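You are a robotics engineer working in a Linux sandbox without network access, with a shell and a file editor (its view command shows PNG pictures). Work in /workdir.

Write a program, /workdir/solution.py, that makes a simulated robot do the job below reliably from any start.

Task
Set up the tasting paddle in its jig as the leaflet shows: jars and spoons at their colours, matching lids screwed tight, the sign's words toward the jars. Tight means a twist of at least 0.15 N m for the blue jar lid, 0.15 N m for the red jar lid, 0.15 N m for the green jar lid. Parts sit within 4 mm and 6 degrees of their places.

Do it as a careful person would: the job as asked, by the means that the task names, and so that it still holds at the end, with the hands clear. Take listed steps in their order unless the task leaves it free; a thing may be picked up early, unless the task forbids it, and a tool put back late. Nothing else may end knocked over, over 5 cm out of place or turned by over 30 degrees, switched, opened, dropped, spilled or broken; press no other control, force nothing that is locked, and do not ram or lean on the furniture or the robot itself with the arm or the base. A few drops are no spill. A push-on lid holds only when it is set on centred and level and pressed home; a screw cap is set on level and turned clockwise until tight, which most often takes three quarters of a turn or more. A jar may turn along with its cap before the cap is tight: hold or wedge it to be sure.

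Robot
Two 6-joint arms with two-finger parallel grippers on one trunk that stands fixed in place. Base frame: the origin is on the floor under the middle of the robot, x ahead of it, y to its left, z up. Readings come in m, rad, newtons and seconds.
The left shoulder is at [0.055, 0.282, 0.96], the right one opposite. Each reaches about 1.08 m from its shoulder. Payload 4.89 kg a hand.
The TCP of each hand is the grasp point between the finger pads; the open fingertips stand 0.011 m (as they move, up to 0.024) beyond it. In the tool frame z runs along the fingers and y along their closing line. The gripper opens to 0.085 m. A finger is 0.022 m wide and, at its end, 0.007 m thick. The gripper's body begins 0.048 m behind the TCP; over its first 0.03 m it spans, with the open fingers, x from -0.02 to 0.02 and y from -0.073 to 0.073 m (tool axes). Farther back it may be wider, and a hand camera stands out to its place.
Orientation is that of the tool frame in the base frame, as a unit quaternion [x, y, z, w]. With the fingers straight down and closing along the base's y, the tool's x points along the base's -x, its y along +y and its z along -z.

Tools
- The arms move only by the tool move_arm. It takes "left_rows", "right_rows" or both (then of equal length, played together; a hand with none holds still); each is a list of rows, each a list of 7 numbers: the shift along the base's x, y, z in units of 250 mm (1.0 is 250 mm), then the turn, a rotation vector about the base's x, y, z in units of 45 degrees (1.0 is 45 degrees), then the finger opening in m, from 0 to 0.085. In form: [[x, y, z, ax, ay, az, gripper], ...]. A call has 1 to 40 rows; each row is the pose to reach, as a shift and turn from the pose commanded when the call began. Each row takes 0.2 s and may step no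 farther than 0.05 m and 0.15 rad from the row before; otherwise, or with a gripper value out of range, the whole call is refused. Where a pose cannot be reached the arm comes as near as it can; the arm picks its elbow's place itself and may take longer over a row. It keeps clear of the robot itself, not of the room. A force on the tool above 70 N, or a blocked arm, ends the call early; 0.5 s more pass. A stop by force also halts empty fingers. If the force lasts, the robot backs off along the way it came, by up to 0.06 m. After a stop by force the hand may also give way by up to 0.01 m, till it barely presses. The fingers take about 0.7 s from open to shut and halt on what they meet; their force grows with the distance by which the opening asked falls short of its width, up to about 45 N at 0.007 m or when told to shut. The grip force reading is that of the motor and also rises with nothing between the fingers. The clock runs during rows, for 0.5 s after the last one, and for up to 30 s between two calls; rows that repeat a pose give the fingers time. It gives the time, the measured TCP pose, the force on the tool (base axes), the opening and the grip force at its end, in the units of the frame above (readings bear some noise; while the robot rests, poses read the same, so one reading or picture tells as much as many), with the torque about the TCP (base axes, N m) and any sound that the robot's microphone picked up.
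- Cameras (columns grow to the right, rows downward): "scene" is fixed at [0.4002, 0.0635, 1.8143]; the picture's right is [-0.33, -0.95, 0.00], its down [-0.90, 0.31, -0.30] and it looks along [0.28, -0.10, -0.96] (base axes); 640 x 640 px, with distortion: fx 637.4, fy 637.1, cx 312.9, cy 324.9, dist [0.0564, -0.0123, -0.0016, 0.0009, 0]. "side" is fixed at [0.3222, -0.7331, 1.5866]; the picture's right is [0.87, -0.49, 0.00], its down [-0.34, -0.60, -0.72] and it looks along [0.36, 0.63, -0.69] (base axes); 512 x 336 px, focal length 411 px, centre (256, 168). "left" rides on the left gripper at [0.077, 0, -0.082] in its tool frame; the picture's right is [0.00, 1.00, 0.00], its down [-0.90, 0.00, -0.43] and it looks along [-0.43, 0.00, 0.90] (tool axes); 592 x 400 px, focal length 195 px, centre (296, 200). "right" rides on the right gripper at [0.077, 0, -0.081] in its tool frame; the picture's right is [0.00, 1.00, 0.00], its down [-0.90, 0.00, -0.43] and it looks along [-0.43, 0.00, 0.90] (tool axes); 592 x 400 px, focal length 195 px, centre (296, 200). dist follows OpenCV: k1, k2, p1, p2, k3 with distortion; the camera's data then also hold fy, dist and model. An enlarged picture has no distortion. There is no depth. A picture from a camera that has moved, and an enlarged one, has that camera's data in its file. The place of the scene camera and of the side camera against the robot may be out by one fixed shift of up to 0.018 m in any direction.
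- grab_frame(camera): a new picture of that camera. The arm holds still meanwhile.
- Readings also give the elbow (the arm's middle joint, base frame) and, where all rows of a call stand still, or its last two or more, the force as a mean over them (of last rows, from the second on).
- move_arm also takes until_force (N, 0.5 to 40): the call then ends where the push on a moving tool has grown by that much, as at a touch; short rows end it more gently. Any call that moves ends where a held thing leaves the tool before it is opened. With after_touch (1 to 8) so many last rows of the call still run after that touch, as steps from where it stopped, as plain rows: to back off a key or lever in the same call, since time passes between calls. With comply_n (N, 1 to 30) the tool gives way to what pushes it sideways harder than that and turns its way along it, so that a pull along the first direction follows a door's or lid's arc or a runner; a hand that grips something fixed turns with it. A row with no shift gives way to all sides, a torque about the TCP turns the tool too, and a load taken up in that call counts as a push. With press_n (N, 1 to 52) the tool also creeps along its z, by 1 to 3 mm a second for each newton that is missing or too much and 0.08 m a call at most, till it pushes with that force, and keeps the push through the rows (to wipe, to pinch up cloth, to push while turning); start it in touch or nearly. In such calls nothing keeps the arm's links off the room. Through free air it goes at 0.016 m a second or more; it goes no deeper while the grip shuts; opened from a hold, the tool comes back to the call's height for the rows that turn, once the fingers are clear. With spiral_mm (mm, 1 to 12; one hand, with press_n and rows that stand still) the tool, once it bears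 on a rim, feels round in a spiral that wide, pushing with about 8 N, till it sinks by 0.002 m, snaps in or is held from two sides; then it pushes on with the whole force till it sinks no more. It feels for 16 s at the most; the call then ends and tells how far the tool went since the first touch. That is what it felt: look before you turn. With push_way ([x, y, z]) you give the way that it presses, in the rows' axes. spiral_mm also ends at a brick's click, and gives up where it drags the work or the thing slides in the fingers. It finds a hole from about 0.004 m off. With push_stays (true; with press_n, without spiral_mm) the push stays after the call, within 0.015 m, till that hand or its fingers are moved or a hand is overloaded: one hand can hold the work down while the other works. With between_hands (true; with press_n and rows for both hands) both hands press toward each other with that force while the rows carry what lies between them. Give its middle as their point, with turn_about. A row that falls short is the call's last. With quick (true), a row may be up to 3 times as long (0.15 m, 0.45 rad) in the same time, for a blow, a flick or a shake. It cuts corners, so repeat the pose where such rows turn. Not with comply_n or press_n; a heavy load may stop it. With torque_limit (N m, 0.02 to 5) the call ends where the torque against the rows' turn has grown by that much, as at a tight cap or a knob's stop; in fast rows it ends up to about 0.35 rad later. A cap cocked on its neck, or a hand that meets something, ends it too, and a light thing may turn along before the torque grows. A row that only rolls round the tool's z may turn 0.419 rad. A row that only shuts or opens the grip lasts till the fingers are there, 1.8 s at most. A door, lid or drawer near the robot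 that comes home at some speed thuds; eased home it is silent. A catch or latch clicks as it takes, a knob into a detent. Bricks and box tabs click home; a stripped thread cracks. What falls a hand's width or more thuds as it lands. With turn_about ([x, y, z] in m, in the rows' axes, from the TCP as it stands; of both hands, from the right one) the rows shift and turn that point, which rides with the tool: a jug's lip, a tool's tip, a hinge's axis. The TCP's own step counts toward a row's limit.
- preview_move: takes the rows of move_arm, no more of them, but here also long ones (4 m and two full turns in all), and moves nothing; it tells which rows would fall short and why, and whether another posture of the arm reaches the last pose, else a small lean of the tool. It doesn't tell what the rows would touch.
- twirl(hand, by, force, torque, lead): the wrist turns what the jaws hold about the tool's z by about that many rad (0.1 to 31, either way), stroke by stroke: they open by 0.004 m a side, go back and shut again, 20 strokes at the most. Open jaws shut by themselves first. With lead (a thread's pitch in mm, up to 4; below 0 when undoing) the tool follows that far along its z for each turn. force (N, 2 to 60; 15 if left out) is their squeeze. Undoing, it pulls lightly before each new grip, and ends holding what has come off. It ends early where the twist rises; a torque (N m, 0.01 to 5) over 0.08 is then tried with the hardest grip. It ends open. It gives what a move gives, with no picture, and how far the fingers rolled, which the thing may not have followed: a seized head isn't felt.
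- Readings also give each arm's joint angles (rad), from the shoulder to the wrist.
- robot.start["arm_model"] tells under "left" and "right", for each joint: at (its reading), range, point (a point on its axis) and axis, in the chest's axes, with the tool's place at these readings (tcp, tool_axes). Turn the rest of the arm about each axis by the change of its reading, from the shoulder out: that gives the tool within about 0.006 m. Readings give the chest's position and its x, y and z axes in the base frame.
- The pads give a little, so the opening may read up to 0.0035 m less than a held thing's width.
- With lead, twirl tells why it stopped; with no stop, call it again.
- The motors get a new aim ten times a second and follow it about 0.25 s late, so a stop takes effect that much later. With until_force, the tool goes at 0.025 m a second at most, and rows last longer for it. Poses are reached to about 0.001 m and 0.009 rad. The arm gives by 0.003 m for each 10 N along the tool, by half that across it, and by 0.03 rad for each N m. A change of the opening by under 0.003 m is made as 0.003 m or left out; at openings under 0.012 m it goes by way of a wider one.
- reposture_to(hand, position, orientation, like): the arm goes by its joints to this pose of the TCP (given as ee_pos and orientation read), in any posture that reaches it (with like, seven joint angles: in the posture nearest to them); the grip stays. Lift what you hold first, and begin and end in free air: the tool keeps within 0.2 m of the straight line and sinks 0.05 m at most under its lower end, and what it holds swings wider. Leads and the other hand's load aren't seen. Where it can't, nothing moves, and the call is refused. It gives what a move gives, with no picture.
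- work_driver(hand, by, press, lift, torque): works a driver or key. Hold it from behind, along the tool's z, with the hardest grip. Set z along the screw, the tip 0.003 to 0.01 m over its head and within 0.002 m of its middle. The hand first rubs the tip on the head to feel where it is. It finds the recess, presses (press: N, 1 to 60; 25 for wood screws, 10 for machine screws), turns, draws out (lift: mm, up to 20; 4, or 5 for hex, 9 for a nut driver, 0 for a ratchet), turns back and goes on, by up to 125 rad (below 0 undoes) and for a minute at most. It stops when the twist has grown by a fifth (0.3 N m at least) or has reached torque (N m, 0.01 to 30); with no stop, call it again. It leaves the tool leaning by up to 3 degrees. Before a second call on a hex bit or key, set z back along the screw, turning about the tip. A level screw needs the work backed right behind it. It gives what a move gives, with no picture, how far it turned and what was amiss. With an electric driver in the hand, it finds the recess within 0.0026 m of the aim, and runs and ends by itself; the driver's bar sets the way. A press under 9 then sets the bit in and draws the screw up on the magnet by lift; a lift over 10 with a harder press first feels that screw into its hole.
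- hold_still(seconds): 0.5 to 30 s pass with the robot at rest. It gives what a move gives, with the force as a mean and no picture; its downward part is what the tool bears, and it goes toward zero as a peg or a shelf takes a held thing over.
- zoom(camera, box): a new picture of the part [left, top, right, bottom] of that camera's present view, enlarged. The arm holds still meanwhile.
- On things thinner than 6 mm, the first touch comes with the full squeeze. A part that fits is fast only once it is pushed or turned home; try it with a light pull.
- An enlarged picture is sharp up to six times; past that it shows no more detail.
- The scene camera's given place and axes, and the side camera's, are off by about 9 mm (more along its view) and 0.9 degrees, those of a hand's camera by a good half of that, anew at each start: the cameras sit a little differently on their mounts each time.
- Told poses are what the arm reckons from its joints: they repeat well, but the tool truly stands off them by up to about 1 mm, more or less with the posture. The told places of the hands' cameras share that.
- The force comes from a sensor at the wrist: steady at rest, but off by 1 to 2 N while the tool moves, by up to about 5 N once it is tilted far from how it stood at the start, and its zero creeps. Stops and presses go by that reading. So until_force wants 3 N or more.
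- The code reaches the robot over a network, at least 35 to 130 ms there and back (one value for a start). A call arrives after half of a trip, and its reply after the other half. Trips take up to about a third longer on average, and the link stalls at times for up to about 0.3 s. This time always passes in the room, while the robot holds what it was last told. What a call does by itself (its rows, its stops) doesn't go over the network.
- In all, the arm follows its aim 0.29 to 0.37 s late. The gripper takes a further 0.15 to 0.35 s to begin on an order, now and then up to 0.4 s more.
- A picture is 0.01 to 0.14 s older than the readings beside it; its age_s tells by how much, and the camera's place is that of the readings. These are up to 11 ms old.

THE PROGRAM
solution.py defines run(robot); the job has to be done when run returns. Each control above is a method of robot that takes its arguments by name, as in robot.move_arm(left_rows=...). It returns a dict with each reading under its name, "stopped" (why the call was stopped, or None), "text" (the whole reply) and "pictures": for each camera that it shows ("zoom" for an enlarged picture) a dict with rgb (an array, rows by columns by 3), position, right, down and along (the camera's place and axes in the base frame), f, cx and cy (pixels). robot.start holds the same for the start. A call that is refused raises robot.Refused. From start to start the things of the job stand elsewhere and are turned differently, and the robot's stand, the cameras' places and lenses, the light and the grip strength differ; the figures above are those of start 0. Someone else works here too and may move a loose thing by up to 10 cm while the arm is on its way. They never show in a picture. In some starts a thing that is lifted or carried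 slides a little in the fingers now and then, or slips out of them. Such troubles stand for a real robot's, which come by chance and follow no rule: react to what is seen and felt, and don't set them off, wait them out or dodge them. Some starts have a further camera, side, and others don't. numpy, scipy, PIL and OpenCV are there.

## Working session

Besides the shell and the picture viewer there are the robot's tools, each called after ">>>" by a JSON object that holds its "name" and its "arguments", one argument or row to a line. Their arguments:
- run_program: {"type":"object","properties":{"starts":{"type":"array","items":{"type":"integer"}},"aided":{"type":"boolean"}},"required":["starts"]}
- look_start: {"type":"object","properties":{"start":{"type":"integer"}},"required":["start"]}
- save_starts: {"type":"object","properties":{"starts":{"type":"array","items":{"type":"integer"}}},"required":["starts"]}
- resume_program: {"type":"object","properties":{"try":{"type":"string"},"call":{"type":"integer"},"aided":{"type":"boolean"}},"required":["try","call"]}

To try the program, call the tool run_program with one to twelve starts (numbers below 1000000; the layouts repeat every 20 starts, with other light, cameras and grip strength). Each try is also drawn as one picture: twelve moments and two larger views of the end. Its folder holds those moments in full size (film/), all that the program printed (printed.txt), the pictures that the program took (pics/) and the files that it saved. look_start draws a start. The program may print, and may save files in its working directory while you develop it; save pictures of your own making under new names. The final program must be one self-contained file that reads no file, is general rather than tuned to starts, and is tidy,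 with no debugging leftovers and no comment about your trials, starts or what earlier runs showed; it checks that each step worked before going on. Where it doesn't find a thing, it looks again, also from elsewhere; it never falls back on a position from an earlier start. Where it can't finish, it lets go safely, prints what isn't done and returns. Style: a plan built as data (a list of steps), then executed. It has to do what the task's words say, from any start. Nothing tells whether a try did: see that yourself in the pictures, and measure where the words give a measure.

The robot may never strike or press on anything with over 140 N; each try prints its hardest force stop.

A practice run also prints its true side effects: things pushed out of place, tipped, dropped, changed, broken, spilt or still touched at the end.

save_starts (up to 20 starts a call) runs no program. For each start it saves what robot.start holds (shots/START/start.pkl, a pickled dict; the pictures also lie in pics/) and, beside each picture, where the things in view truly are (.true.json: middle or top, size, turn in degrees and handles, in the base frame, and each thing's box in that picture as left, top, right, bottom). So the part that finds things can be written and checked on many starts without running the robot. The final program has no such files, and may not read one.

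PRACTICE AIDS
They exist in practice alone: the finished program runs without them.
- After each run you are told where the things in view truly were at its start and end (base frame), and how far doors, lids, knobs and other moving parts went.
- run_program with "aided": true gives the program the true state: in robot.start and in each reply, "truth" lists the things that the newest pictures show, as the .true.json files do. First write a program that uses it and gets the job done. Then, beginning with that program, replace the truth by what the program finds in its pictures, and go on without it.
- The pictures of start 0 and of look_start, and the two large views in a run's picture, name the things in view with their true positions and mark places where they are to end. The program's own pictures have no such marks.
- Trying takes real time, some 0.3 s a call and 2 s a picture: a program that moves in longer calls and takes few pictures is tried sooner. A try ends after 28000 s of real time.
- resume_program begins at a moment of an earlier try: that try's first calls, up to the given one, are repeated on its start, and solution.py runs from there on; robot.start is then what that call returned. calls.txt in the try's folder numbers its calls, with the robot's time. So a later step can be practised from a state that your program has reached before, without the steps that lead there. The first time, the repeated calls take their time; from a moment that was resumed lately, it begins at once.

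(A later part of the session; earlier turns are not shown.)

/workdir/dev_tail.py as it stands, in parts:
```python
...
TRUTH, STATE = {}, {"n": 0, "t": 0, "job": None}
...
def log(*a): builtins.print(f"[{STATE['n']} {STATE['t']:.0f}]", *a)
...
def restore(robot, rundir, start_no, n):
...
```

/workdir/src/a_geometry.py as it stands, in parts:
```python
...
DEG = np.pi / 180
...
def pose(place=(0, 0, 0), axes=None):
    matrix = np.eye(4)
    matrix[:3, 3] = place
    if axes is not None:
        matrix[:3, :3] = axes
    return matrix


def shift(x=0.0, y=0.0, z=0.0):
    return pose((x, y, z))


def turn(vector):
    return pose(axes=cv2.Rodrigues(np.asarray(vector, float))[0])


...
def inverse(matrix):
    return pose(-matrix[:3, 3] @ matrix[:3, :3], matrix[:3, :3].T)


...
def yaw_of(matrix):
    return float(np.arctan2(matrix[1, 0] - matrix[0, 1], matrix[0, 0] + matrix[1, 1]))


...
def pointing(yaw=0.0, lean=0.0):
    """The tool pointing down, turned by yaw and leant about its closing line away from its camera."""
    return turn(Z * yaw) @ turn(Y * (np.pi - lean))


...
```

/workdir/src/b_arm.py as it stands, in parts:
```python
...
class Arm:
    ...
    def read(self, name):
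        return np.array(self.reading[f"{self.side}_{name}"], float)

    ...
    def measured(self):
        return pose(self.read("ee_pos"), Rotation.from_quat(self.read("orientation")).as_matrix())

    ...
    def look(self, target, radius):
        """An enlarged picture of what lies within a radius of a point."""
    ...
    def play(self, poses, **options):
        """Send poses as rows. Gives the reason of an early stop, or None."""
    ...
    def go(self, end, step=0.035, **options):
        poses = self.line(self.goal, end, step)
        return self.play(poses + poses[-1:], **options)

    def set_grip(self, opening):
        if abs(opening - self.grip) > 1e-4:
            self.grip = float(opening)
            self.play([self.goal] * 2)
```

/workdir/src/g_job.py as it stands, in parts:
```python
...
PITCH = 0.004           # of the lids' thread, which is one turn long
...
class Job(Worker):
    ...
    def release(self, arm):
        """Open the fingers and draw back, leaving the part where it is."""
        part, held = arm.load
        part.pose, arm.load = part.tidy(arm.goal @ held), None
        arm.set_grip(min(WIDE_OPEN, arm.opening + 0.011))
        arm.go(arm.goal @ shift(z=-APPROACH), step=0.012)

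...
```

```bash
cd /workdir && cat src/g_job.py src/h_plan.py dev_tail.py x1.py build.sh
```

```text
# ---------------------------------------------------------------- the job

APPROACH = 0.05         # how far back the hand waits before it takes a part
HOVER = 0.014           # how far over its seat's rim a part is measured
TIGHT = 0.22            # N m at the wrist, well above the 0.15 that a lid needs
PITCH = 0.004           # of the lids' thread, which is one turn long
ATTEMPTS = 7


class Job(Worker):
    """The steps of the plan. Each raises Trouble if it can't be done."""

    def find_paddle(self):
        for arm in self.arms:
            self.park(arm)
        for guess in self.spot_paddle():
            if guess is None:
                continue
            self.bench = Bench(guess)
            found = []
            for arm in self.arms:
                paddle = self.calibrate(arm)
                if paddle is None:
                    break
                self.bench.paddle = paddle
                found.append(paddle.pose[:3, 3])
            else:
                paddle.pose[:3, 3] = np.mean(found, 0)
                return
            self.bench = None
        raise Trouble("the paddle was not found")

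    def survey(self):
        self.search(self.bench.parts.values())

    def install(self, name):
        """Bring a part to its seat, and start over from wherever it is if that fails."""
        part, last = self.bench.parts[name], None
        for _ in range(ATTEMPTS):
            try:
                if self.attempt(part):
                    return
            except Trouble as trouble:
                last = trouble
                print(f"{name}: {trouble}")
                self.let_go()
        raise Trouble(last or "it did not get to its seat")

    def attempt(self, part):
        """Move a part once. Gives whether it is in its seat now, rather than on its way."""
        self.search([part])
        if part.pose is None:
            raise Trouble("it was not found")
        arm = self.route(part)[0]
        if not self.measure(arm, part):
            raise Trouble("it is no longer where it was")
        arm, grasp, width, opening, target, direct = self.route(part, arm)
        self.pick(arm, part, grasp, width, opening)
        if not direct:
            self.put_down(arm, target)
            return False
        self.insert(arm, target)
        if isinstance(part, Lid):
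            self.screw(arm)
        self.release(arm)
        self.confirm(arm, part)
        return True

    # ---- choosing how to take a part

    def rate(self, arm, tool, width, obstacles, margins):
        """The cost of holding a part in a tool pose, and the opening with which to come or go."""
        yaw = yaw_of(tool @ inverse(pointing()))
        if abs(yaw) > 140 * DEG or tool[2, 2] > -0.45:
            return np.inf, None
        shut = obstacles.gap(carry(tool, hand_points(round(1000 * width))))
        if shut < 0.001:
            return np.inf, None
        best = np.inf, None
        for rank, margin in enumerate(margins):
            points = hand_points(round(1000 * (width + 2 * margin)))
            gap, joints = self.room(arm, tool, obstacles, np.vstack([points, points[::3] - Z * APPROACH / 2]))
            if gap > 0.001 and arm.solve(shift(z=APPROACH) @ tool) is not None:
                cost = (rank + 0.3 * abs(yaw) + 4 * max(0.0, 0.75 - joints[3]) + 400 * max(0.0, 0.005 - gap))
                best = min(best, (cost, width + 2 * margin))
                if gap > 0.005:
                    break
        return best

    def route(self, part, preferred=None):
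        """The arm, grasp, width, opening and target of a part's next move, and whether that leads to its seat."""
        seat = part.seat(self.bench.paddle)
        obstacles = self.bench.obstacles(part)
        for direct in (True, False):
            best, choice = np.inf, None
            for target, arm in product([seat] if direct else self.free_spots(part)[:2], self.arms):
                for width, cost, grasps in part.grasps():
                    cost += 0 if preferred in (None, arm) else 3
                    if cost >= best or direct and isinstance(part, Lid) and tilt_of(grasps[0] @ pointing()) > 0.01:
                        continue
                    taking, opening, grasp = min(((*self.rate(arm, part.pose @ each, width, obstacles, (0.009, 0.005)), each)
                                                  for each in grasps), key=lambda entry: entry[0])
                    if cost + taking >= best:
                        continue
                    leaving, turned = min(((self.rate(arm, each @ grasp, width, obstacles, (0.005,))[0], each)
                                           for each in (target @ turn(Z * angle) for angle in part.turns)),
                                          key=lambda entry: entry[0])
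                    if cost + taking + leaving < best:
                        best, choice = cost + taking + leaving, (arm, grasp, width, opening, turned, direct)
            if choice:
                return choice
        raise Trouble("there is no way to take it")

    def free_spots(self, part):
        """Places on the board in front of the paddle where a part can stand, the best first."""
        if part.holder is not None:
            return []
        others = Solids(self.bench.bodies(part))
        row = self.bench.paddle.rows[part.colour]
        spots = [self.bench.paddle.pose @ shift(-0.135, y, BOARD + part.half_height)
                 for y in sorted(np.linspace(-0.15, 0.15, 7), key=lambda y: abs(y - row / 2))]
        return [spot for spot in spots if others.gap(carry(spot, part.points)) > 0.025
                and length(spot[:3, 3] - part.pose[:3, 3]) > 0.03]

    # ---- taking and leaving

    def pick(self, arm, part, grasp, width, opening):
        self.park(self.other(arm))
        tool = part.pose @ grasp
        arm.set_grip(opening)
        self.travel(arm, tool @ shift(z=-APPROACH))
        self.last_look(arm, part)
        if arm.go(tool, step=0.006, until_force=6):
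            arm.go(tool @ shift(z=-APPROACH), step=0.015)
            raise Trouble("the fingers met something on the way down")
        arm.set_grip(0.0)
        if abs(arm.opening - width) > min(0.005, 0.6 * width):
            arm.set_grip(opening)
            arm.go(tool @ shift(z=-APPROACH), step=0.015)
            raise Trouble("the fingers did not close on it")
        up = part.pose[:3, 2] if tilt_of(part.pose) < 10 * DEG else Z
        arm.load, part.pose = (part, inverse(grasp)), None
        arm.go(pose(up * (0.015 + part.sink)) @ tool, step=0.008)
        self.check_load(arm)

    def last_look(self, arm, part):
        """Make sure that a part still lies under the hand."""
        view = arm.look(part.pose[:3, 3], part.half_height + 0.025)
        self.bench.screen([view], part)
        if self.bench.shown(part, view, part.pose) > 0.3:
            where, (share,) = fit_pose(part, [view], part.pose, [0.002] * 3 + [0.03] * 3, REACHES)
            if share < 0.4 or length((where - part.pose)[:2, 3]) > 0.005:
                raise Trouble("it was moved")

    @staticmethod
    def check_load(arm):
        part = arm.load[0]
        if arm.opening < 0.4 * part.width:
            arm.load = None
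            raise Trouble("it slipped out of the fingers")

    def release(self, arm):
        """Open the fingers and draw back, leaving the part where it is."""
        part, held = arm.load
        part.pose, arm.load = part.tidy(arm.goal @ held), None
        arm.set_grip(min(WIDE_OPEN, arm.opening + 0.011))
        arm.go(arm.goal @ shift(z=-APPROACH), step=0.012)

    def put_down(self, arm, spot):
        """Stand the held part on the board."""
        part, held = arm.load
        self.travel(arm, shift(z=0.02) @ spot @ inverse(held))
        self.check_load(arm)
        arm.go(shift(z=-0.008) @ spot @ inverse(held), step=0.003, until_force=4)
        self.release(arm)

    def let_go(self):
        """After a trouble: set down what a hand still holds, and take the hands away."""
        for arm in self.arms:
            if arm.load is not None and arm.opening < 0.4 * arm.load[0].width:
                arm.load = None
            if arm.load is not None:
                arm.go(shift(z=-0.15) @ arm.goal, step=0.004, until_force=4)
                self.release(arm)

    # ---- seating

    def watch(self, arm, point):
        """Bring the other hand's camera to look at a point under this hand."""
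        witness = self.other(arm)
        ways = [-witness.sign * way for way in (0, 15, 30, -15, 45, 60)]
        for distance in (0.4, 0.47, 0.55):
            for _, tool in self.viewpoints(witness, point, ways, (55, 48, 40), distance):
                self.travel(witness, tool)
                return witness
        return None

    def measure_load(self, arm, witness):
        """Find how the part sits in the fingers, measured against the paddle."""
        part, held = arm.load
        where = arm.goal @ held
        middle = carry(where, -Z * min(part.half_height, 0.035))
        views = [arm.look(middle, 0.075)]
        if witness is not None:
            views.append(witness.look(middle, 0.075))
            views[1].hands += [carry(arm.goal, piece) for piece in hand_pieces(arm.opening)]
        for view in views:
            hands = view.hands
            view.hands = hands + part.bodies(where)
            self.bench.anchor(view)
            view.hands = hands
        self.bench.screen(views, part)
        views = [view for view in views if self.bench.shown(part, view, where) > 0.2]
        if not views:
            return
        frame = pose(where[:3, 3], arm.goal[:3, :3])
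        steps = np.arange(-7, 8) * 0.002
        shifts = box(steps, (0,), steps) @ frame[:3, :3].T
        ranked = []
        for angle in np.arange(-6, 7) * 4 * DEG:
            guess = frame @ turn(Y * angle) @ inverse(frame) @ where
            scores = sum(contrast(view, part, guess, shifts) for view in views)
            ranked.append((scores.max() - 0.3 * abs(angle), pose(shifts[scores.argmax()]) @ guess))
        ranked.sort(key=lambda entry: -entry[0])
        fits = [fit_pose(part, views, guess, (0.004, 0.002, 0.004, 0.015, 0.06, 0.01), REACHES, pose(guess[:3, 3], frame[:3, :3]))
                for guess in [where] + [guess for _, guess in ranked[:2]]]
        where, shares = max(fits, key=lambda fit: sum(fit[1]))
        if np.mean(shares) > 0.5:
            arm.load = part, inverse(arm.goal) @ where

    def insert(self, arm, seat):
        """Line the held part up over its seat and lower it in."""
        part = arm.load[0]
        hover = shift(z=part.sink + HOVER + (0.008 if isinstance(part, Lid) else 0))
        self.travel(arm, hover @ seat @ inverse(arm.load[1]))
        self.check_load(arm)
        witness = self.watch(arm, carry(hover @ seat, -Z * part.half_height))
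        for _ in range(3):
            self.measure_load(arm, witness)
            if len(part.turns) > 1:
                seat = seat @ turn(Z * yaw_of(inverse(seat) @ arm.goal @ arm.load[1]))
            tool = hover @ seat @ inverse(arm.load[1])
            change = inverse(arm.goal) @ tool
            arm.go(tool, step=0.004)
            self.check_load(arm)
            if length(change[:3, 3]) < 0.004 and length(rotation_vector(change)) < 3 * DEG:
                break
        self.park(self.other(arm))

        def left_to_go():
            return (arm.measured @ arm.load[1])[2, 3] - seat[2, 3]

        arm.go(shift(z=-0.004) @ seat @ inverse(arm.load[1]), step=0.0025, until_force=5)
        self.check_load(arm)
        if left_to_go() > 0.004:
            arm.play([arm.goal] * 4, press_n=8, spiral_mm=3, push_way=[0, 0, -1])
            self.check_load(arm)
        if left_to_go() > 0.004:
            raise Trouble("it did not go into its seat")

    def screw(self, arm):
        """Run the lid down under a light push, then wedge the jar against its recess and tighten."""
        part, held = arm.load
        middle, top = (arm.goal @ held)[:3, 3], arm.measured[2, 3]
        turned = 0.0

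        def regrip(yaw):
            arm.set_grip(part.width + 0.011)
            arm.go(shift(*middle[:2], top - PITCH * turned / (360 * DEG)) @ pointing(yaw), step=0.01)
            arm.set_grip(0.0)
            print("DEV regrip", arm.measured[:3, 3], arm.read("ft_force"), arm.read("wrist_torque"), arm.opening)

        def stroke(angle, step, press, aside=0.0):
            axis, start = pose(middle), arm.goal
            poses = [axis @ turn(-Z * angle * t) @ inverse(axis) @ start @ shift(y=aside * t)
                     for t in np.linspace(0, 1, int(angle / step) + 3)[1:]]
            arm.play(poses + poses[-1:] * 2, press_n=press)
            print("DEV stroke", round(angle / DEG), round(yaw_of(arm.goal @ pointing()) / DEG), arm.measured[:3, 3], arm.read("ft_force"), arm.read("wrist_torque"), arm.opening)
            self.check_load(arm)

        while turned < 359 * DEG:
            if turned:
                regrip(min(125 * DEG, 235 * DEG - turned + 60 * DEG))
            angle = min(yaw_of(arm.goal @ pointing()) + 125 * DEG, 360 * DEG - turned)
            stroke(angle, 0.14, 5)
            turned += angle
        for press, wedge in ((10, 11), (13, 13)):
            regrip(50 * DEG)
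            stroke(0, 1, press, 0.005)
            twists = []
            for _ in range(8):
                missing = wedge + arm.read("ft_force") @ arm.goal[:3, 1]
                stroke(12 * DEG, 0.05, press, np.clip(0.0003 * missing, -0.001, 0.001))
                twists.append(arm.read("wrist_torque")[2])
            return
        raise Trouble("it did not get tight")

    def confirm(self, arm, part):
        """Look whether a part sits in its seat."""
        seat = part.seat(self.bench.paddle) @ shift(z=-0.004 if isinstance(part, Lid) else 0)
        part.pose = seat
        views = self.look_twice(arm, seat[:3, 3], 0.08, 0.28, 0, part)
        for view in views:
            self.bench.anchor(view)
        self.bench.screen(views, part)
        where, shares = fit_pose(part, views, seat, [0.003] * 3 + [0.05] * 3, REACHES)
        print("DEV confirm", part.name, ((where - seat)[:3, 3] * 1e3).round(1), round(tilt_of(where) / DEG, 1), np.round(shares, 2))
        part.seated = np.mean(shares) > 0.5 and length((where - seat)[:3, 3]) < 0.004 and tilt_of(where) < 5 * DEG
        if not part.seated:
            raise Trouble("it does not sit in its seat")

    def clear_hands(self):
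        for arm in self.arms:
            self.park(arm)


# ---------------------------------------------------------------- the plan

# What to call a step, the Job's method, its arguments, and the steps that it needs.
PLAN = [("find the paddle", Job.find_paddle, (), ()),
        ("find the parts", Job.survey, (), ("find the paddle",)),
        *[(f"{colour} jar", Job.install, (f"{colour} jar",), ("find the parts",)) for colour in ("blue", "red", "green")],
        *[(f"{colour} lid", Job.install, (f"{colour} lid",), (f"{colour} jar",)) for colour in ("blue", "red", "green")],
        *[(f"{colour} spoon", Job.install, (f"{colour} spoon",), ("find the parts",)) for colour in ("blue", "red", "green")],
        ("sign", Job.install, ("sign",), ("find the parts",)),
        ("clear the hands", Job.clear_hands, (), ())]


def run(robot):
    job, undone = Job(robot), {}
    for name, action, arguments, needs in PLAN:
        if any(need in undone for need in needs):
            undone[name] = "an earlier step failed"
            continue
        try:
            action(job, *arguments)
        except (Trouble, robot.Refused) as trouble:
            undone[name] = trouble
    for name, reason in undone.items():
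        print(f"Not done: {name} ({reason}).")
    if not undone:
        print("The paddle is set up.")


# ---- development only
import pickle, time, traceback, builtins
np.set_printoptions(precision=4, suppress=True, linewidth=200)
TRUTH, STATE = {}, {"n": 0, "t": 0, "job": None}
TN = {'jar': '%s sample jar', 'lid': '%s jar lid', 'spoon': '%s tasting spoon'}
def tname(p): return 'tasting sign' if p.name == 'sign' else TN[p.name.split()[1]] % p.colour
def log(*a): builtins.print(f"[{STATE['n']} {STATE['t']:.0f}]", *a)
print = log
def mm(v): return (np.asarray(v) * 1e3).round(1)
def err(part, where):
    t = TRUTH.get(tname(part))
    if t is None or where is None: return None if where is None else (where[:3, 3].round(4), round(tilt_of(where) / DEG, 1))
    return f"{where[:3,3].round(3)} err {mm(where[:3,3]-t['centre'])} tilt {tilt_of(where)/DEG:.1f}/{t['tilt']}"
class Spy:
    def __init__(s, r): s.r, s.start, s.Refused = r, r.start, r.Refused
    def __getattr__(s, k):
        def call(**kw):
            STATE["n"] += 1
            r = getattr(s.r, k)(**kw)
            STATE["t"] = r.get("t", STATE["t"])
            for t in r.get("truth") or []: TRUTH[t["name"]] = t
            if r.get("stopped") or r.get("sound") or "spiral_mm" in kw: log("  !", k, {a: b for a, b in kw.items() if 'rows' not in a}, (r.get("stopped") or '')[:150], r.get("sound") or '', [l for l in r["text"].split("\n") if 'spiral' in l or 'felt' in l or 'touch' in l][:1] if "spiral_mm" in kw else '')
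            return r
        return call
def wrap(cls, name, after=None, before=None):
    f = getattr(cls, name)
    def g(self, *a, **k):
        if before: before(self, *a)
        r = f(self, *a, **k)
        if after: after(self, r, *a)
        return r
    setattr(cls, name, g)
def _look(arm, view, *a):
    view.n = STATE["n"]
    ok, jpg = cv2.imencode('.png', view.rgb[..., ::-1])
    b = STATE["job"].bench
    d = {k: v for k, v in view.__dict__.items() if k not in ('rgb', 'maps', 'screen')}
    d.update(png=jpg.tobytes(), side=arm.side, truth=dict(TRUTH), goals=[a.goal for a in STATE["job"].arms], opens=[a.opening for a in STATE["job"].arms],
             loads=[a.load and (a.load[0].name, a.load[1]) for a in STATE["job"].arms],
             bench=b and dict(paddle=b.paddle.pose, rows=b.paddle.rows, holders=dict(b.holders), parts={n: (p.pose, p.seated) for n, p in b.parts.items()}))
    pickle.dump(d, open(f"v{STATE['n']:03d}.pkl", "wb"))
wrap(Arm, "look", _look)
wrap(Worker, "calibrate", lambda s, r, arm: log("calib", arm.side, r and r.pose[:3, 3], r and round(yaw_of(r.pose) / DEG, 2), mm(arm.mount_error[:3, 3]), arm.white))
wrap(Bench, "settle", lambda s, r, part, where: log("  at", part.name, err(part, where)))
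wrap(Job, "route", lambda s, r, part, *a: log("route", part.name, r[0].side, "lean", round(tilt_of(r[1] @ pointing()) / DEG), "pick yaw", round(yaw_of(part.pose @ r[1] @ pointing()) / DEG), "place yaw", round(yaw_of(r[4] @ r[1] @ pointing()) / DEG), "open", round(r[3], 3), "direct" if r[5] else "relay"))
wrap(Job, "watch", lambda s, r, *a: log("  witness", r and r.side, r and r.goal[:3, 3], r and round(yaw_of(r.goal @ pointing()) / DEG)))
def _ml0(s, arm, w): STATE["held"] = arm.load[1]
def _ml(s, r, arm, w):
    d = arm.load[1] @ inverse(STATE["held"])
    log("  held", arm.load[0].name, "shift", mm(arm.load[1][:3, 3] - STATE["held"][:3, 3]), "rot", (rotation_vector(d) / DEG).round(1), err(arm.load[0], arm.goal @ arm.load[1]), STATE.get("shares"))
wrap(Job, "measure_load", _ml, _ml0)
_fp = fit_pose
def fit_pose(model, views, *a, **k):
    r = _fp(model, views, *a, **k)
    STATE["shares"] = np.round(r[1], 2)
    if isinstance(model, Paddle): STATE.setdefault("anch", []).append(f"{mm((r[0]-a[0])[:3,3])} {r[1][0]:.2f}")
    return r
def _an(s, r, v): log("    anchor", getattr(v, "n", ""), STATE["anch"][-1])
wrap(Bench, "anchor", _an)
wrap(Job, "last_look", lambda s, r, arm, part: log("  last look", STATE.get("shares")))
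wrap(Job, "insert", lambda s, r, arm, seat: log("  inserted, left", mm((arm.measured @ arm.load[1])[:3, 3] - seat[:3, 3]), arm.read("ft_force")))
_ji = Job.__init__
def _init(s, robot): _ji(s, robot); STATE["job"] = s
Job.__init__ = _init
_run = run
def run(robot):
    for t in robot.start.get("truth") or []: TRUTH[t["name"]] = t
    t0 = time.time()
    try: _run(Spy(robot))
    except Exception: log(traceback.format_exc())
    log("real", round(time.time() - t0), "cpu", round(time.process_time()))

def restore(robot, rundir, start_no, n):
    import glob, os
    st = pickle.load(open(f"/workdir/shots/{start_no % 20}/start.pkl", "rb"))
    now = robot.start
    files = [f for f in sorted(glob.glob(f"/workdir/runs/{rundir}/v[0-9]*.pkl")) if int(os.path.basename(f)[1:-4]) <= n]
    ds = [pickle.load(open(f, "rb")) for f in files]
    spy = Spy(robot); spy.start = st
    job = Job(spy); STATE["n"] = n
    b = ds[-1]["bench"]; job.bench = B = Bench(Paddle(b["paddle"].copy(), list(b["rows"]))); B.holders = dict(b["holders"])
    for k, (p, s) in b["parts"].items(): B.parts[k].pose, B.parts[k].seated = p, s
    for i, arm in enumerate(job.arms):
        d = [d for d in ds if d["side"] == arm.side][-1]
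        arm.mount = inverse(d["goals"][i]) @ d["told"]; arm.mount_error = inverse(d["told"]) @ d["pose"]; arm.white = d["white"]
        arm.reading = now; arm.goal = arm.measured
        ld = ds[-1]["loads"][i]
        arm.load = ld and (B.parts[ld[0]], ld[1]); arm.grip = 0.0 if ld else min(arm.opening, .085)
    return job
def run(robot):
    job = restore(robot, "010_start9", 9, 174); arm = job.arms[0]
    def tr(): arm.look(arm.goal[:3,3],.05); L,J=TRUTH['blue jar lid'],TRUTH['blue sample jar'];log('   turned',(-114-L['yaw']+J['yaw']+90)%360-90,L['centre'],J['yaw'],J['tilt'],TRUTH['tasting board']['centre'])
    wrap(Arm,"play",lambda s,r,*a: tr() if len(a[0])>7 and s.grip==0 else None)
    try:
        tr(); job.screw(arm); tr(); job.release(arm); tr()
    except Exception: log(traceback.format_exc())
#!/bin/bash
cd /workdir
if [ "$1" = final ]; then cat src/*.py > solution.py; else cat src/*.py dev_tail.py $1 > solution.py; fi
python -c "import ast;ast.parse(open('solution.py').read())" && wc -l solution.py
```

```bash
cd /workdir && ls runs && cat runs/012*/printed.txt | cut -c1-220; echo; cat runs/011*/printed.txt | cut -c1-220; cat dv.py
```

```text
002_start0
003_start9
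004_start9
005_start9
006_start9
007_start9
008_start0
008_start2
008_start7
009_start12
009_start19
009_start2
009_start4
010_start9
011_start9
012_start9
[175 0]    turned 0.0 [0.694, 0.053, 0.809] 1.0 0 [0.675, -0.025, 0.752]
[177 497]    turned 121.0 [0.694, 0.052, 0.807] -3.0 0 [0.675, -0.025, 0.752]
[177 497] DEV stroke 125 -125 [0.6943 0.053  0.8258] [3.4 1.8 6. ] [ 0.02 -0.11  0.03] 0.0452
[181 513] DEV regrip [0.6926 0.0525 0.8223] [-0.2  0.6  1.4] [-0.02  0.01 -0.02] 0.0455
[183 520]    turned -18.0 [0.693, 0.054, 0.805] -17.0 0 [0.675, -0.025, 0.752]
[183 520] DEV stroke 235 -110 [0.6923 0.0516 0.8199] [ 1.9 -2.5  5.4] [0.   0.05 0.  ] 0.0455
[186 532] DEV regrip [0.6926 0.0518 0.821 ] [-0.4 -0.1 -0.8] [ 0.   -0.04  0.  ] 0.0452
[187 534] DEV stroke 0 50 [0.6913 0.0529 0.8214] [ 8.4 -7.8  8.2] [-0.27 -0.21  0.01] 0.0452
[189 536]    turned -9.0 [0.692, 0.054, 0.805] -20.0 1 [0.675, -0.025, 0.752]
[189 536] DEV stroke 12 38 [0.6913 0.053  0.8212] [ 5.8 -7.4 11.6] [-0.24 -0.06  0.14] 0.0452
[191 539]    turned 0.0 [0.693, 0.055, 0.805] -23.0 1 [0.675, -0.025, 0.752]
[191 539] DEV stroke 12 26 [0.6916 0.0536 0.8211] [  3.2 -10.5   9.5] [-0.23 -0.09  0.13] 0.0452
[193 541]    turned 0.0 [0.693, 0.055, 0.805] -35.0 1 [0.675, -0.025, 0.752]
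[193 541] DEV stroke 12 14 [0.6917 0.0539 0.821 ] [ 1.1 -9.4 10.2] [-0.18  0.04  0.17] 0.0452
[195 544]    turned 0.0 [0.693, 0.055, 0.805] -47.0 1 [0.675, -0.025, 0.752]
[195 544] DEV stroke 12 2 [0.692  0.054  0.8209] [ 0.5 -9.4  9.7] [-0.25  0.06  0.13] 0.0452
[197 546]    turned 0.0 [0.693, 0.055, 0.805] -59.0 1 [0.675, -0.025, 0.752]
[197 546] DEV stroke 12 -10 [0.6923 0.0544 0.8208] [-2.2 -9.7 10.4] [-0.27  0.07  0.21] 0.0452
[199 549]    turned -1.0 [0.694, 0.055, 0.805] -71.0 1 [0.675, -0.025, 0.752]
[199 549] DEV stroke 12 -22 [0.6931 0.0544 0.8208] [-4.3 -9.4  9.2] [-0.17  0.14  0.09] 0.0452
[201 551]    turned 0.0 [0.694, 0.055, 0.805] -82.0 1 [0.675, -0.025, 0.752]
[201 551] DEV stroke 12 -34 [0.6939 0.0546 0.8209] [-7.9 -6.3  9.8] [-0.16  0.13  0.21] 0.0452
[203 554]    turned 0.0 [0.695, 0.055, 0.805] -94.0 1 [0.675, -0.025, 0.752]
[203 554] DEV stroke 12 -46 [0.6943 0.0544 0.8208] [-10.1  -5.7  10.1] [-0.14  0.31  0.13] 0.0452
[204 554]    turned 0.0 [0.695, 0.055, 0.805] -94.0 1 [0.675, -0.025, 0.752]
[207 558]    turned 0.0 [0.694, 0.055, 0.805] -94.0 0 [0.675, -0.025, 0.752]

[175 0] {'blue sample jar': ([0.694, 0.053, 0.783], 1.0, 0), 'blue jar lid': ([0.694, 0.053, 0.809], -113.0, 0), 'tasting board': ([0.675, -0.025, 0.752], -90.0, 0)}
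[177 495] {'blue sample jar': ([0.694, 0.052, 0.783], -2.0, 1), 'blue jar lid': ([0.694, 0.052, 0.808], 137.0, 1), 'tasting board': ([0.675, -0.025, 0.752], -90.0, 0)}
[177 495] DEV stroke 110 -110 [0.6939 0.0531 0.8261] [4.  1.2 3.1] [ 0.12 -0.05  0.03] 0.0452
[181 510] DEV regrip [0.6918 0.0522 0.8242] [2.1 1.1 0.6] [ 0.1  -0.18 -0.01] 0.0455
[183 517] {'blue sample jar': ([0.693, 0.053, 0.783], -4.0, 1), 'blue jar lid': ([0.693, 0.053, 0.805], -82.0, 1), 'tasting board': ([0.675, -0.025, 0.752], -90.0, 0)}
[183 517] DEV stroke 220 -110 [0.6924 0.0511 0.8213] [ 3.4 -2.1  4.5] [-0.09 -0.27 -0.02] 0.0455
[186 526] DEV regrip [0.6904 0.0528 0.8209] [ 0.2 -0.6 -0.5] [ 0.03  0.05 -0.02] 0.0455
[187 528] DEV stroke 30 -50 [0.6917 0.0529 0.8205] [1.2 0.4 4.1] [ 0.   -0.03  0.09] 0.0455
[190 537] DEV regrip [0.6913 0.0521 0.8212] [ 0.2 -0.4 -0.9] [0.05 0.03 0.  ] 0.0452
[191 538] DEV wedged [0.6907 0.0529 0.821 ] [ 7.2 -6.8  7.5] [-0.25 -0.19  0.09] 0.0452
[193 550] {'blue sample jar': ([0.692, 0.054, 0.783], -98.0, 1), 'blue jar lid': ([0.692, 0.054, 0.805], 148.0, 1), 'tasting board': ([0.675, -0.025, 0.752], -90.0, 0)}
[193 550] DEV stroke 100 -50 [0.6915 0.0537 0.8204] [ 3.  -5.4  8.2] [-0.08 -0.1   0.13] 0.0452
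[196 560] DEV regrip [0.6917 0.0537 0.8199] [ 2.5 -2.2  0.5] [-0.12 -0.05 -0.02] 0.0447
[197 562] DEV wedged [0.6908 0.0543 0.8199] [ 11.9 -10.7  10.1] [-0.29 -0.35 -0.04] 0.0447
[198 563]   ! move_arm {'press_n': 10, 'torque_limit': 0.22} stopped in row 4 (left hand): the torque grew by the amount asked; the commanded pose is now the measured one  
[199 563] {'blue sample jar': ([0.692, 0.054, 0.784], -99.0, 2), 'blue jar lid': ([0.692, 0.055, 0.806], 147.0, 2), 'tasting board': ([0.675, -0.025, 0.752], -90.0, 0)}
[199 563] DEV stroke 100 45 [0.6917 0.0548 0.8199] [ 1.3  0.2 -0.1] [ 0.09 -0.03 -0.04] 0.0452
[200 563] {'blue sample jar': ([0.692, 0.054, 0.784], -99.0, 2), 'blue jar lid': ([0.692, 0.055, 0.806], 147.0, 2), 'tasting board': ([0.675, -0.025, 0.752], -90.0, 0)}
[203 567] {'blue sample jar': ([0.693, 0.053, 0.783], -100.0, 0), 'blue jar lid': ([0.693, 0.053, 0.805], 147.0, 0), 'tasting board': ([0.675, -0.025, 0.752], -90.0, 0)}
import os; os.environ["OMP_NUM_THREADS"]=os.environ["OPENBLAS_NUM_THREADS"]="1"
import glob,pickle,os,sys
from PIL import Image
exec(''.join(open(f).read() for f in sorted(glob.glob('/workdir/src/*.py'))))
np.set_printoptions(precision=4,suppress=True,linewidth=200)
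from vis import sheet,pk
def draw(view,outline,T,col=(255,255,0),im=None,r=1):
    im=view.rgb.copy() if im is None else im
    if len(outline.points)==0: return im
    p=carry(T,outline.points)
    for u,ok in zip(view.project(p),view.sees(p)):
        if abs(u).max()<3000: cv2.circle(im,(int(round(u[0]*8)),int(round(u[1]*8))),r*8,col if ok else (255,0,255),-1,cv2.LINE_AA,3)
    return im
def rectv(view,T,xs,ys,res):
    A,B=np.meshgrid(np.arange(xs[1],xs[0],-res)-res/2,np.arange(ys[1],ys[0],-res)-res/2,indexing='ij')
    uv=view.project(carry(T,np.stack([A,B,0*A],-1))).astype(np.float32)
    return cv2.remap(view.rgb,uv,None,cv2.INTER_CUBIC),view.frames(uv)
DS=['008_start0','008_start7','009_start2','009_start4','009_start12','009_start19']
cv2.setNumThreads(1)
def loadv(path):
    d=pickle.load(open(path,'rb'));v=View.__new__(View);v.__dict__.update(d);v.maps={};v.screen=None
    v.rgb=cv2.imdecode(np.frombuffer(d['png'],np.uint8),1)[...,::-1].copy();return v
def bench_of(v):
    b=v.bench;B=Bench(Paddle(b['paddle'].copy(),list(b['rows'])));B.holders=dict(b['holders'])
    for n,(p,s) in b['parts'].items(): B.parts[n].pose,B.parts[n].seated=p,s
    return B
def vs(run,ns): return [loadv(f'/workdir/runs/{run}/v{n:03d}.pkl') for n in ns]
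def vlist(run): return sorted(int(os.path.basename(f)[1:-4]) for f in glob.glob(f'/workdir/runs/{run}/v[0-9]*.pkl'))
def vsheet(run,ns,out='/workdir/tmp/a.png',cols=4,scale=.64):
    ims=[]
    for n,v in zip(ns,vs(run,ns)):
        im=v.rgb.copy();cv2.putText(im,f'{n} {v.side}',(5,24),0,.8,(255,255,0),2);ims.append(im)
    sheet(ims,out,cols,scale)
```

```bash
cd /workdir && cat runs/010_start9/printed.txt | cut -c1-200 | head -150; ls runs/010_start9 | head -30
```

```text
[20 43] calib left [ 0.7086 -0.0258  0.7754] -0.32 [-2.5  1.3 -9.1] [1.067  0.9937 0.9369]
[33 73] calib right [ 0.7094 -0.0261  0.7736] 0.01 [-0.3 -5.7 -3.7] [1.0468 0.9984 0.9541]
[38 87]   at blue jar [0.617 0.196 0.775] err [-2.2 -0.6  1.6] tilt 2.6/0
[38 87]   at sign [0.78  0.233 0.802] err [-2.6 -1.8  2.3] tilt 1.9/2
[38 87]   at red jar [0.639 0.321 0.774] err [-0.8 -0.3  1.5] tilt 1.9/0
[43 108]   at blue lid [ 0.529 -0.255  0.755] err [-0.8 -1.1  0.3] tilt 1.2/0
[43 108]   at red lid [ 0.593 -0.414  0.749] err [-2.2 -1.3  2.4] tilt 4.6/0
[43 108]   at green lid [ 0.676 -0.21   0.756] err [-0.6 -1.   0.9] tilt 3.4/0
[48 132]   at blue jar [0.618 0.196 0.776] err [-0.7 -1.3  2.8] tilt 1.0/0
[48 132]   at red jar [0.639 0.32  0.775] err [-0.5 -1.1  2.1] tilt 2.2/0
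[48 132]   at green jar [0.533 0.185 0.776] err [-1.7 -0.4  3.2] tilt 1.6/0
[53 146]   at blue lid [ 0.529 -0.254  0.756] err [-1.  -0.2  0.8] tilt 1.9/0
[53 146]   at red lid [ 0.593 -0.414  0.749] err [-2.  -1.   2.2] tilt 5.5/0
[53 146]   at green lid [ 0.676 -0.211  0.757] err [-1.4 -1.8  2.5] tilt 5.7/0
[62 182]   at red jar [0.639 0.32  0.774] err [-1.5 -0.7  1.5] tilt 2.6/0
[67 195]   at red lid [ 0.594 -0.414  0.748] err [-1.  -1.3  1.3] tilt 2.3/0
[72 214]   at sign [0.782 0.234 0.802] err [-0.9 -1.   2.3] tilt 2.2/2
[77 233]   at red spoon [ 0.762 -0.226  0.798] err [-1.1 -0.7  0.4] tilt 0.9/2
[77 233]   at green lid [ 0.676 -0.21   0.757] err [-1.2 -1.2  1.7] tilt 3.9/0
[77 233]   at green spoon [ 0.762 -0.286  0.798] err [-0.7 -0.8  0.5] tilt 0.9/2
[82 252]   at sign [0.783 0.235 0.802] err [ 0.  -0.3  2.4] tilt 2.1/2
[82 252]   at blue jar [0.617 0.196 0.775] err [-1.5 -1.1  2.1] tilt 1.8/0
[82 252]   at red jar [0.639 0.32  0.775] err [-0.9 -0.6  2.2] tilt 2.1/0
[82 252]   at green jar [0.533 0.185 0.775] err [-1.7 -0.4  2.1] tilt 1.0/0
[87 265]   at blue lid [ 0.529 -0.255  0.756] err [-0.6 -1.5  0.6] tilt 1.2/0
[87 265]   at red lid [ 0.592 -0.413  0.751] err [-3.2 -0.4  4.4] tilt 6.9/0
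[87 265]   at green lid [ 0.677 -0.21   0.756] err [ 0.1 -1.2  0.7] tilt 3.7/0
[87 265]   at red spoon [ 0.764 -0.226  0.798] err [ 1.1 -1.   0.1] tilt 3.5/2
[87 265]   at green spoon [ 0.76  -0.285  0.799] err [-2.7 -0.4  0.9] tilt 0.2/2
[87 265] route blue jar left lean 0 pick yaw 0 place yaw 0 open 0.062 direct
[92 281]   at blue jar [0.618 0.196 0.774] err [-0.9 -0.7  0.9] tilt 0.1/0
[92 281] route blue jar left lean 0 pick yaw 0 place yaw 0 open 0.062 direct
[95 287]   last look [0.91]
[100 305]   witness right [0.4767 0.0531 1.0121] 0
[102 305]     anchor 101 [-0.9 -0.3  1.1] 0.93
[102 305]     anchor 102 [ 0.9 -0.1 -0.4] 0.98
[102 305]   held blue jar shift [ 0.1 -0.5  0.7] rot [ 0.1 -0.2  0. ] [0.693 0.052 0.813] err [-1.3 -1.4  0.9] tilt 0.2/0 [0.85 0.77]
[105 316]   ! move_arm {'until_force': 5} stopped in row 19 (left hand): the force on the tool changed by as much as was asked; the commanded pose now lies on the row's line, as far along as t  
[105 316]   inserted, left [ 0.3 -0.1 -0.1] [-0.1 -0.5  0. ]
[111 328]     anchor 109 [-0.1  0.1  1.1] 0.95
[111 328]     anchor 111 [ 0.5  0.5 -0.6] 0.98
[111 328] DEV confirm blue jar [ 0.6  0.6 -0.3] 0.6 [0.72 0.68]
[111 328] route red jar left lean 0 pick yaw 0 place yaw 0 open 0.062 direct
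[115 338]   at red jar [0.64  0.32  0.774] err [-0.5 -0.7  0.8] tilt 0.6/0
[115 338] route red jar left lean 0 pick yaw 0 place yaw 0 open 0.062 direct
[118 345]   last look [0.91]
[123 364]   witness right [ 0.4767 -0.0249  1.0121] 0
[125 364]     anchor 124 [-0.8 -0.1  1.8] 0.98
[125 364]     anchor 125 [ 0.6  0.1 -0.5] 1.00
[125 364]   held red jar shift [0.4 0.5 0.4] rot [ 0.   0.3 -0. ] [ 0.692 -0.025  0.813] err [-1.6 -0.4  1.1] tilt 0.3/1 [0.83 0.83]
[128 375]   ! move_arm {'until_force': 5} stopped in row 18 (left hand): the force on the tool changed by as much as was asked; the commanded pose now lies on the row's line, as far along as t  
[128 375]   inserted, left [-0.3  0.  -0.2] [-0.1 -0.4  0.2]
[134 387]     anchor 132 [-0.3  0.3  0.9] 1.00
[134 387]     anchor 134 [-0.2  0.5 -0.1] 0.96
[134 387] DEV confirm red jar [ 0.3 -0.5  0.3] 1.0 [0.95 0.8 ]
[134 387] route green jar left lean 0 pick yaw 0 place yaw 0 open 0.062 direct
[138 397]   at green jar [0.534 0.184 0.774] err [-0.6 -0.7  0.7] tilt 0.3/0
[138 397] route green jar left lean 0 pick yaw 0 place yaw 0 open 0.062 direct
[141 403]   last look [0.83]
[146 421]   witness right [ 0.4767 -0.1029  1.0121] 0
[148 421]     anchor 147 [-0.5  0.1  1.3] 1.00
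[148 421]     anchor 148 [ 0.7  0.1 -0.6] 1.00
[148 421]   held green jar shift [0.2 0.2 0.5] rot [ 0.3 -0.1  0. ] [ 0.693 -0.104  0.813] err [-1.3 -0.7  1. ] tilt 0.4/0 [0.85 0.71]
[151 431]   ! move_arm {'until_force': 5} stopped in row 18 (left hand): the force on the tool changed by as much as was asked; the commanded pose now lies on the row's line, as far along as t  
[151 431]   inserted, left [0.6 0.6 0.6] [ 0.  -0.4  0.1]
[157 443]     anchor 155 [-0.1  0.6  0.4] 1.00
[157 443]     anchor 157 [-0.4  0.3  0.5] 0.94
[157 443] DEV confirm green jar [0.2 0.4 0.6] 1.3 [0.85 0.8 ]
[157 443] route blue lid left lean 0 pick yaw 0 place yaw 0 open 0.064 direct
[161 452]   at blue lid [ 0.528 -0.254  0.756] err [-1.9 -0.4  1.4] tilt 3.2/0
[161 452] route blue lid left lean 0 pick yaw 0 place yaw 0 open 0.064 direct
[164 462]   last look [0.72]
[169 481]   witness right [ 0.4838 -0.0028  1.0481] 15
[171 481]     anchor 170 [-0.7  0.3  1.4] 0.95
[171 481]     anchor 171 [ 1.3 -0.3 -0.7] 0.98
[171 481]   held blue lid shift [-0.8 -0.   1.5] rot [ 0.1  1.  -0. ] [0.694 0.052 0.83 ] err [-0.4 -1.  -1. ] tilt 1.0/0 [0.95 0.91]
[174 491]   ! move_arm {'until_force': 5} stopped in row 16 (left hand): the force on the tool changed by as much as was asked; the commanded pose now lies on the row's line, as far along as t  
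[174 491]   inserted, left [ 0.1  0.3 -1.3] [ 0.2 -0.1  0.4]
[191 544] DEV 60 0.0 [ 2.4 -0.5  1.3] [ 0.   -0.03 -0.01] [0.6921 0.0526 0.8118] 0.0452 None None
[192 546] DEV 40 0.007 [12.4 -7.5 -0.9] [-0.12 -0.37  0.02] [0.6896 0.0541 0.8131] 0.0452 None None
[193 548] DEV 20 0.007 [  8.1 -11.5  -0.6] [-0.39 -0.33  0.12] [0.6893 0.0552 0.8128] 0.0452 None None
[194 550] DEV 0 0.007 [  3.6 -11.2  -0.5] [-0.4  -0.1   0.14] [0.6902 0.0555 0.8123] 0.0452 None None
[195 552] DEV -20 0.007 [ -1.5 -10.2   0.6] [-0.35  0.14  0.13] [0.6908 0.0557 0.8122] 0.0452 None None
[196 554] DEV -40 0.007 [-4.3 -9.6  1.7] [-0.25  0.26  0.05] [0.6916 0.0558 0.8122] 0.0452 None None
[197 556] DEV -60 0.007 [-9.7 -6.2  3.2] [-0.21  0.3   0.08] [0.6925 0.0551 0.8123] 0.0452 None None
[198 558] DEV 0.007 [-13.   -3.2   4. ] [0.   0.45 0.11]
[201 564] Traceback (most recent call last):
  File "solution.py", line 1428, in run
    try: _run(Spy(robot))
         ~~~~^^^^^^^^^^^^
  File "solution.py", line 1351, in run
    action(job, *arguments)
    ~~~~~~^^^^^^^^^^^^^^^^^
  File "solution.py", line 1056, in install
    if self.attempt(part):
       ~~~~~~~~~~~~^^^^^^
  File "solution.py", line 1081, in attempt
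    self.confirm(arm, part)
    ~~~~~~~~~~~~^^^^^^^^^^^
  File "solution.py", line 1321, in confirm
    where, shares = fit_pose(part, views, seat, [0.003] * 3 + [0.05] * 3, REACHES)
                    ~~~~~~~~^^^^^^^^^^^^^^^^^^^^^^^^^^^^^^^^^^^^^^^^^^^^^^^^^^^^^^
  File "solution.py", line 1413, in fit_pose
    r = _fp(model, views, *a, **k)
  File "solution.py", line 725, in fit_pose
    numbers, shares = fit_edges(views, model.outline, placing, spreads, reaches)
                      ~~~~~~~~~^^^^^^^^^^^^^^^^^^^^^^^^^^^^^^^^^^^^^^^^^^^^^^^^^
  File "solution.py", line 478, in fit_edges
    trust = np.concatenate([m["weights"] for m in matches])
ValueError: need at least one array to concatenate

[201 564] real 919 cpu 75
calls.txt
film
film.png
pics
printed.txt
solution.py
v006.pkl
v008.pkl
v010.pkl
v012.pkl
v014.pkl
v016.pkl
v018.pkl
v020.pkl
v023.pkl
v025.pkl
v027.pkl
v029.pkl
v031.pkl
v033.pkl
v036.pkl
v038.pkl
v041.pkl
v043.pkl
v046.pkl
v048.pkl
v051.pkl
v053.pkl
v056.pkl
v058.pkl
```

View /workdir/start0/pics/000_scene.png

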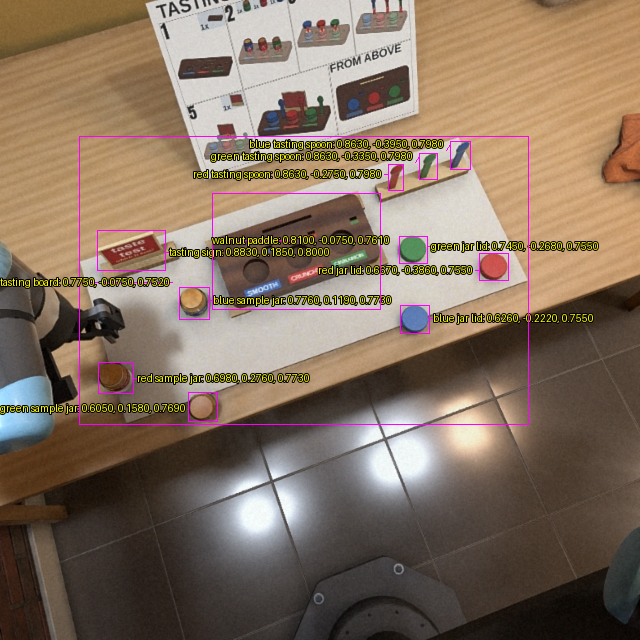

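```bash
cd /workdir && cat > x1.py <<'EOF'
def run(robot):
    job = restore(robot, "010_start9", 9, 174); arm = job.arms[0]
    def tr(tag=''):
        arm.look(arm.goal[:3,3],.05); L,J=TRUTH['blue jar lid'],TRUTH['blue sample jar']
        log('   ',tag,'turned',(-114-L['yaw']+J['yaw']+90)%360-90,L['centre'],J['yaw'],J['tilt'],TRUTH['tasting board']['centre'][:2], 'tcp', arm.measured[:3,3], round(yaw_of(arm.measured@pointing())/DEG), arm.read("ft_force"), arm.read("wrist_torque"))
    part, held = arm.load
    middle, top = (arm.goal @ held)[:3, 3], arm.measured[2, 3]
    def regrip(yaw, turned):
        arm.set_grip(part.width + 0.011)
        arm.go(shift(*middle[:2], top - PITCH * turned / (360 * DEG)) @ pointing(yaw), step=0.01)
        arm.set_grip(0.0)
    def stroke(angle, step, press, aside=0.0, tilt=0.0, still=2, **o):
        start = arm.goal
        foot = pose([*middle[:2], .766])
        way = start[:3, 2] * -1
        poses = [foot @ turn(-way * angle * t) @ turn(start[:3, 0] * tilt * t) @ inverse(foot) @ start @ shift(y=aside * t) for t in np.linspace(0, 1, int(angle / step) + 3)[1:]]
        return arm.play(poses + poses[-1:] * still, press_n=press, **o)
    try:
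        stroke(125*DEG, .14, 5); regrip(125*DEG, 125*DEG); stroke(250*DEG, .14, 5); tr('run down')
        for press, side, tilt, limit in ((10,11,0,.18),(10,11,0,.22),(10,11,0,.26),(10,0,3,.22),(10,0,4.5,.22),(10,0,4.5,.3),(13,8,0,.22),(13,8,0,.26),(10,6,3,.3)):
            regrip(40*DEG, 360*DEG)
            stroke(0, 1, press, .0004*side, tilt*DEG)
            if side:
                missing = side + arm.read("ft_force") @ arm.goal[:3, 1]
                stroke(0, 1, press, np.clip(.0003*missing, -.0015, .0015))
            tr(f'{press} {side} {tilt} {limit} wedged')
            s = stroke(40*DEG, .05, press, still=0, torque_limit=limit)
            tr('stop' if s else 'free')
        regrip(0, 360*DEG); job.release(arm); tr()
    except Exception: log(traceback.format_exc())
EOF
./build.sh x1.py
```

```text
1495 solution.py
```

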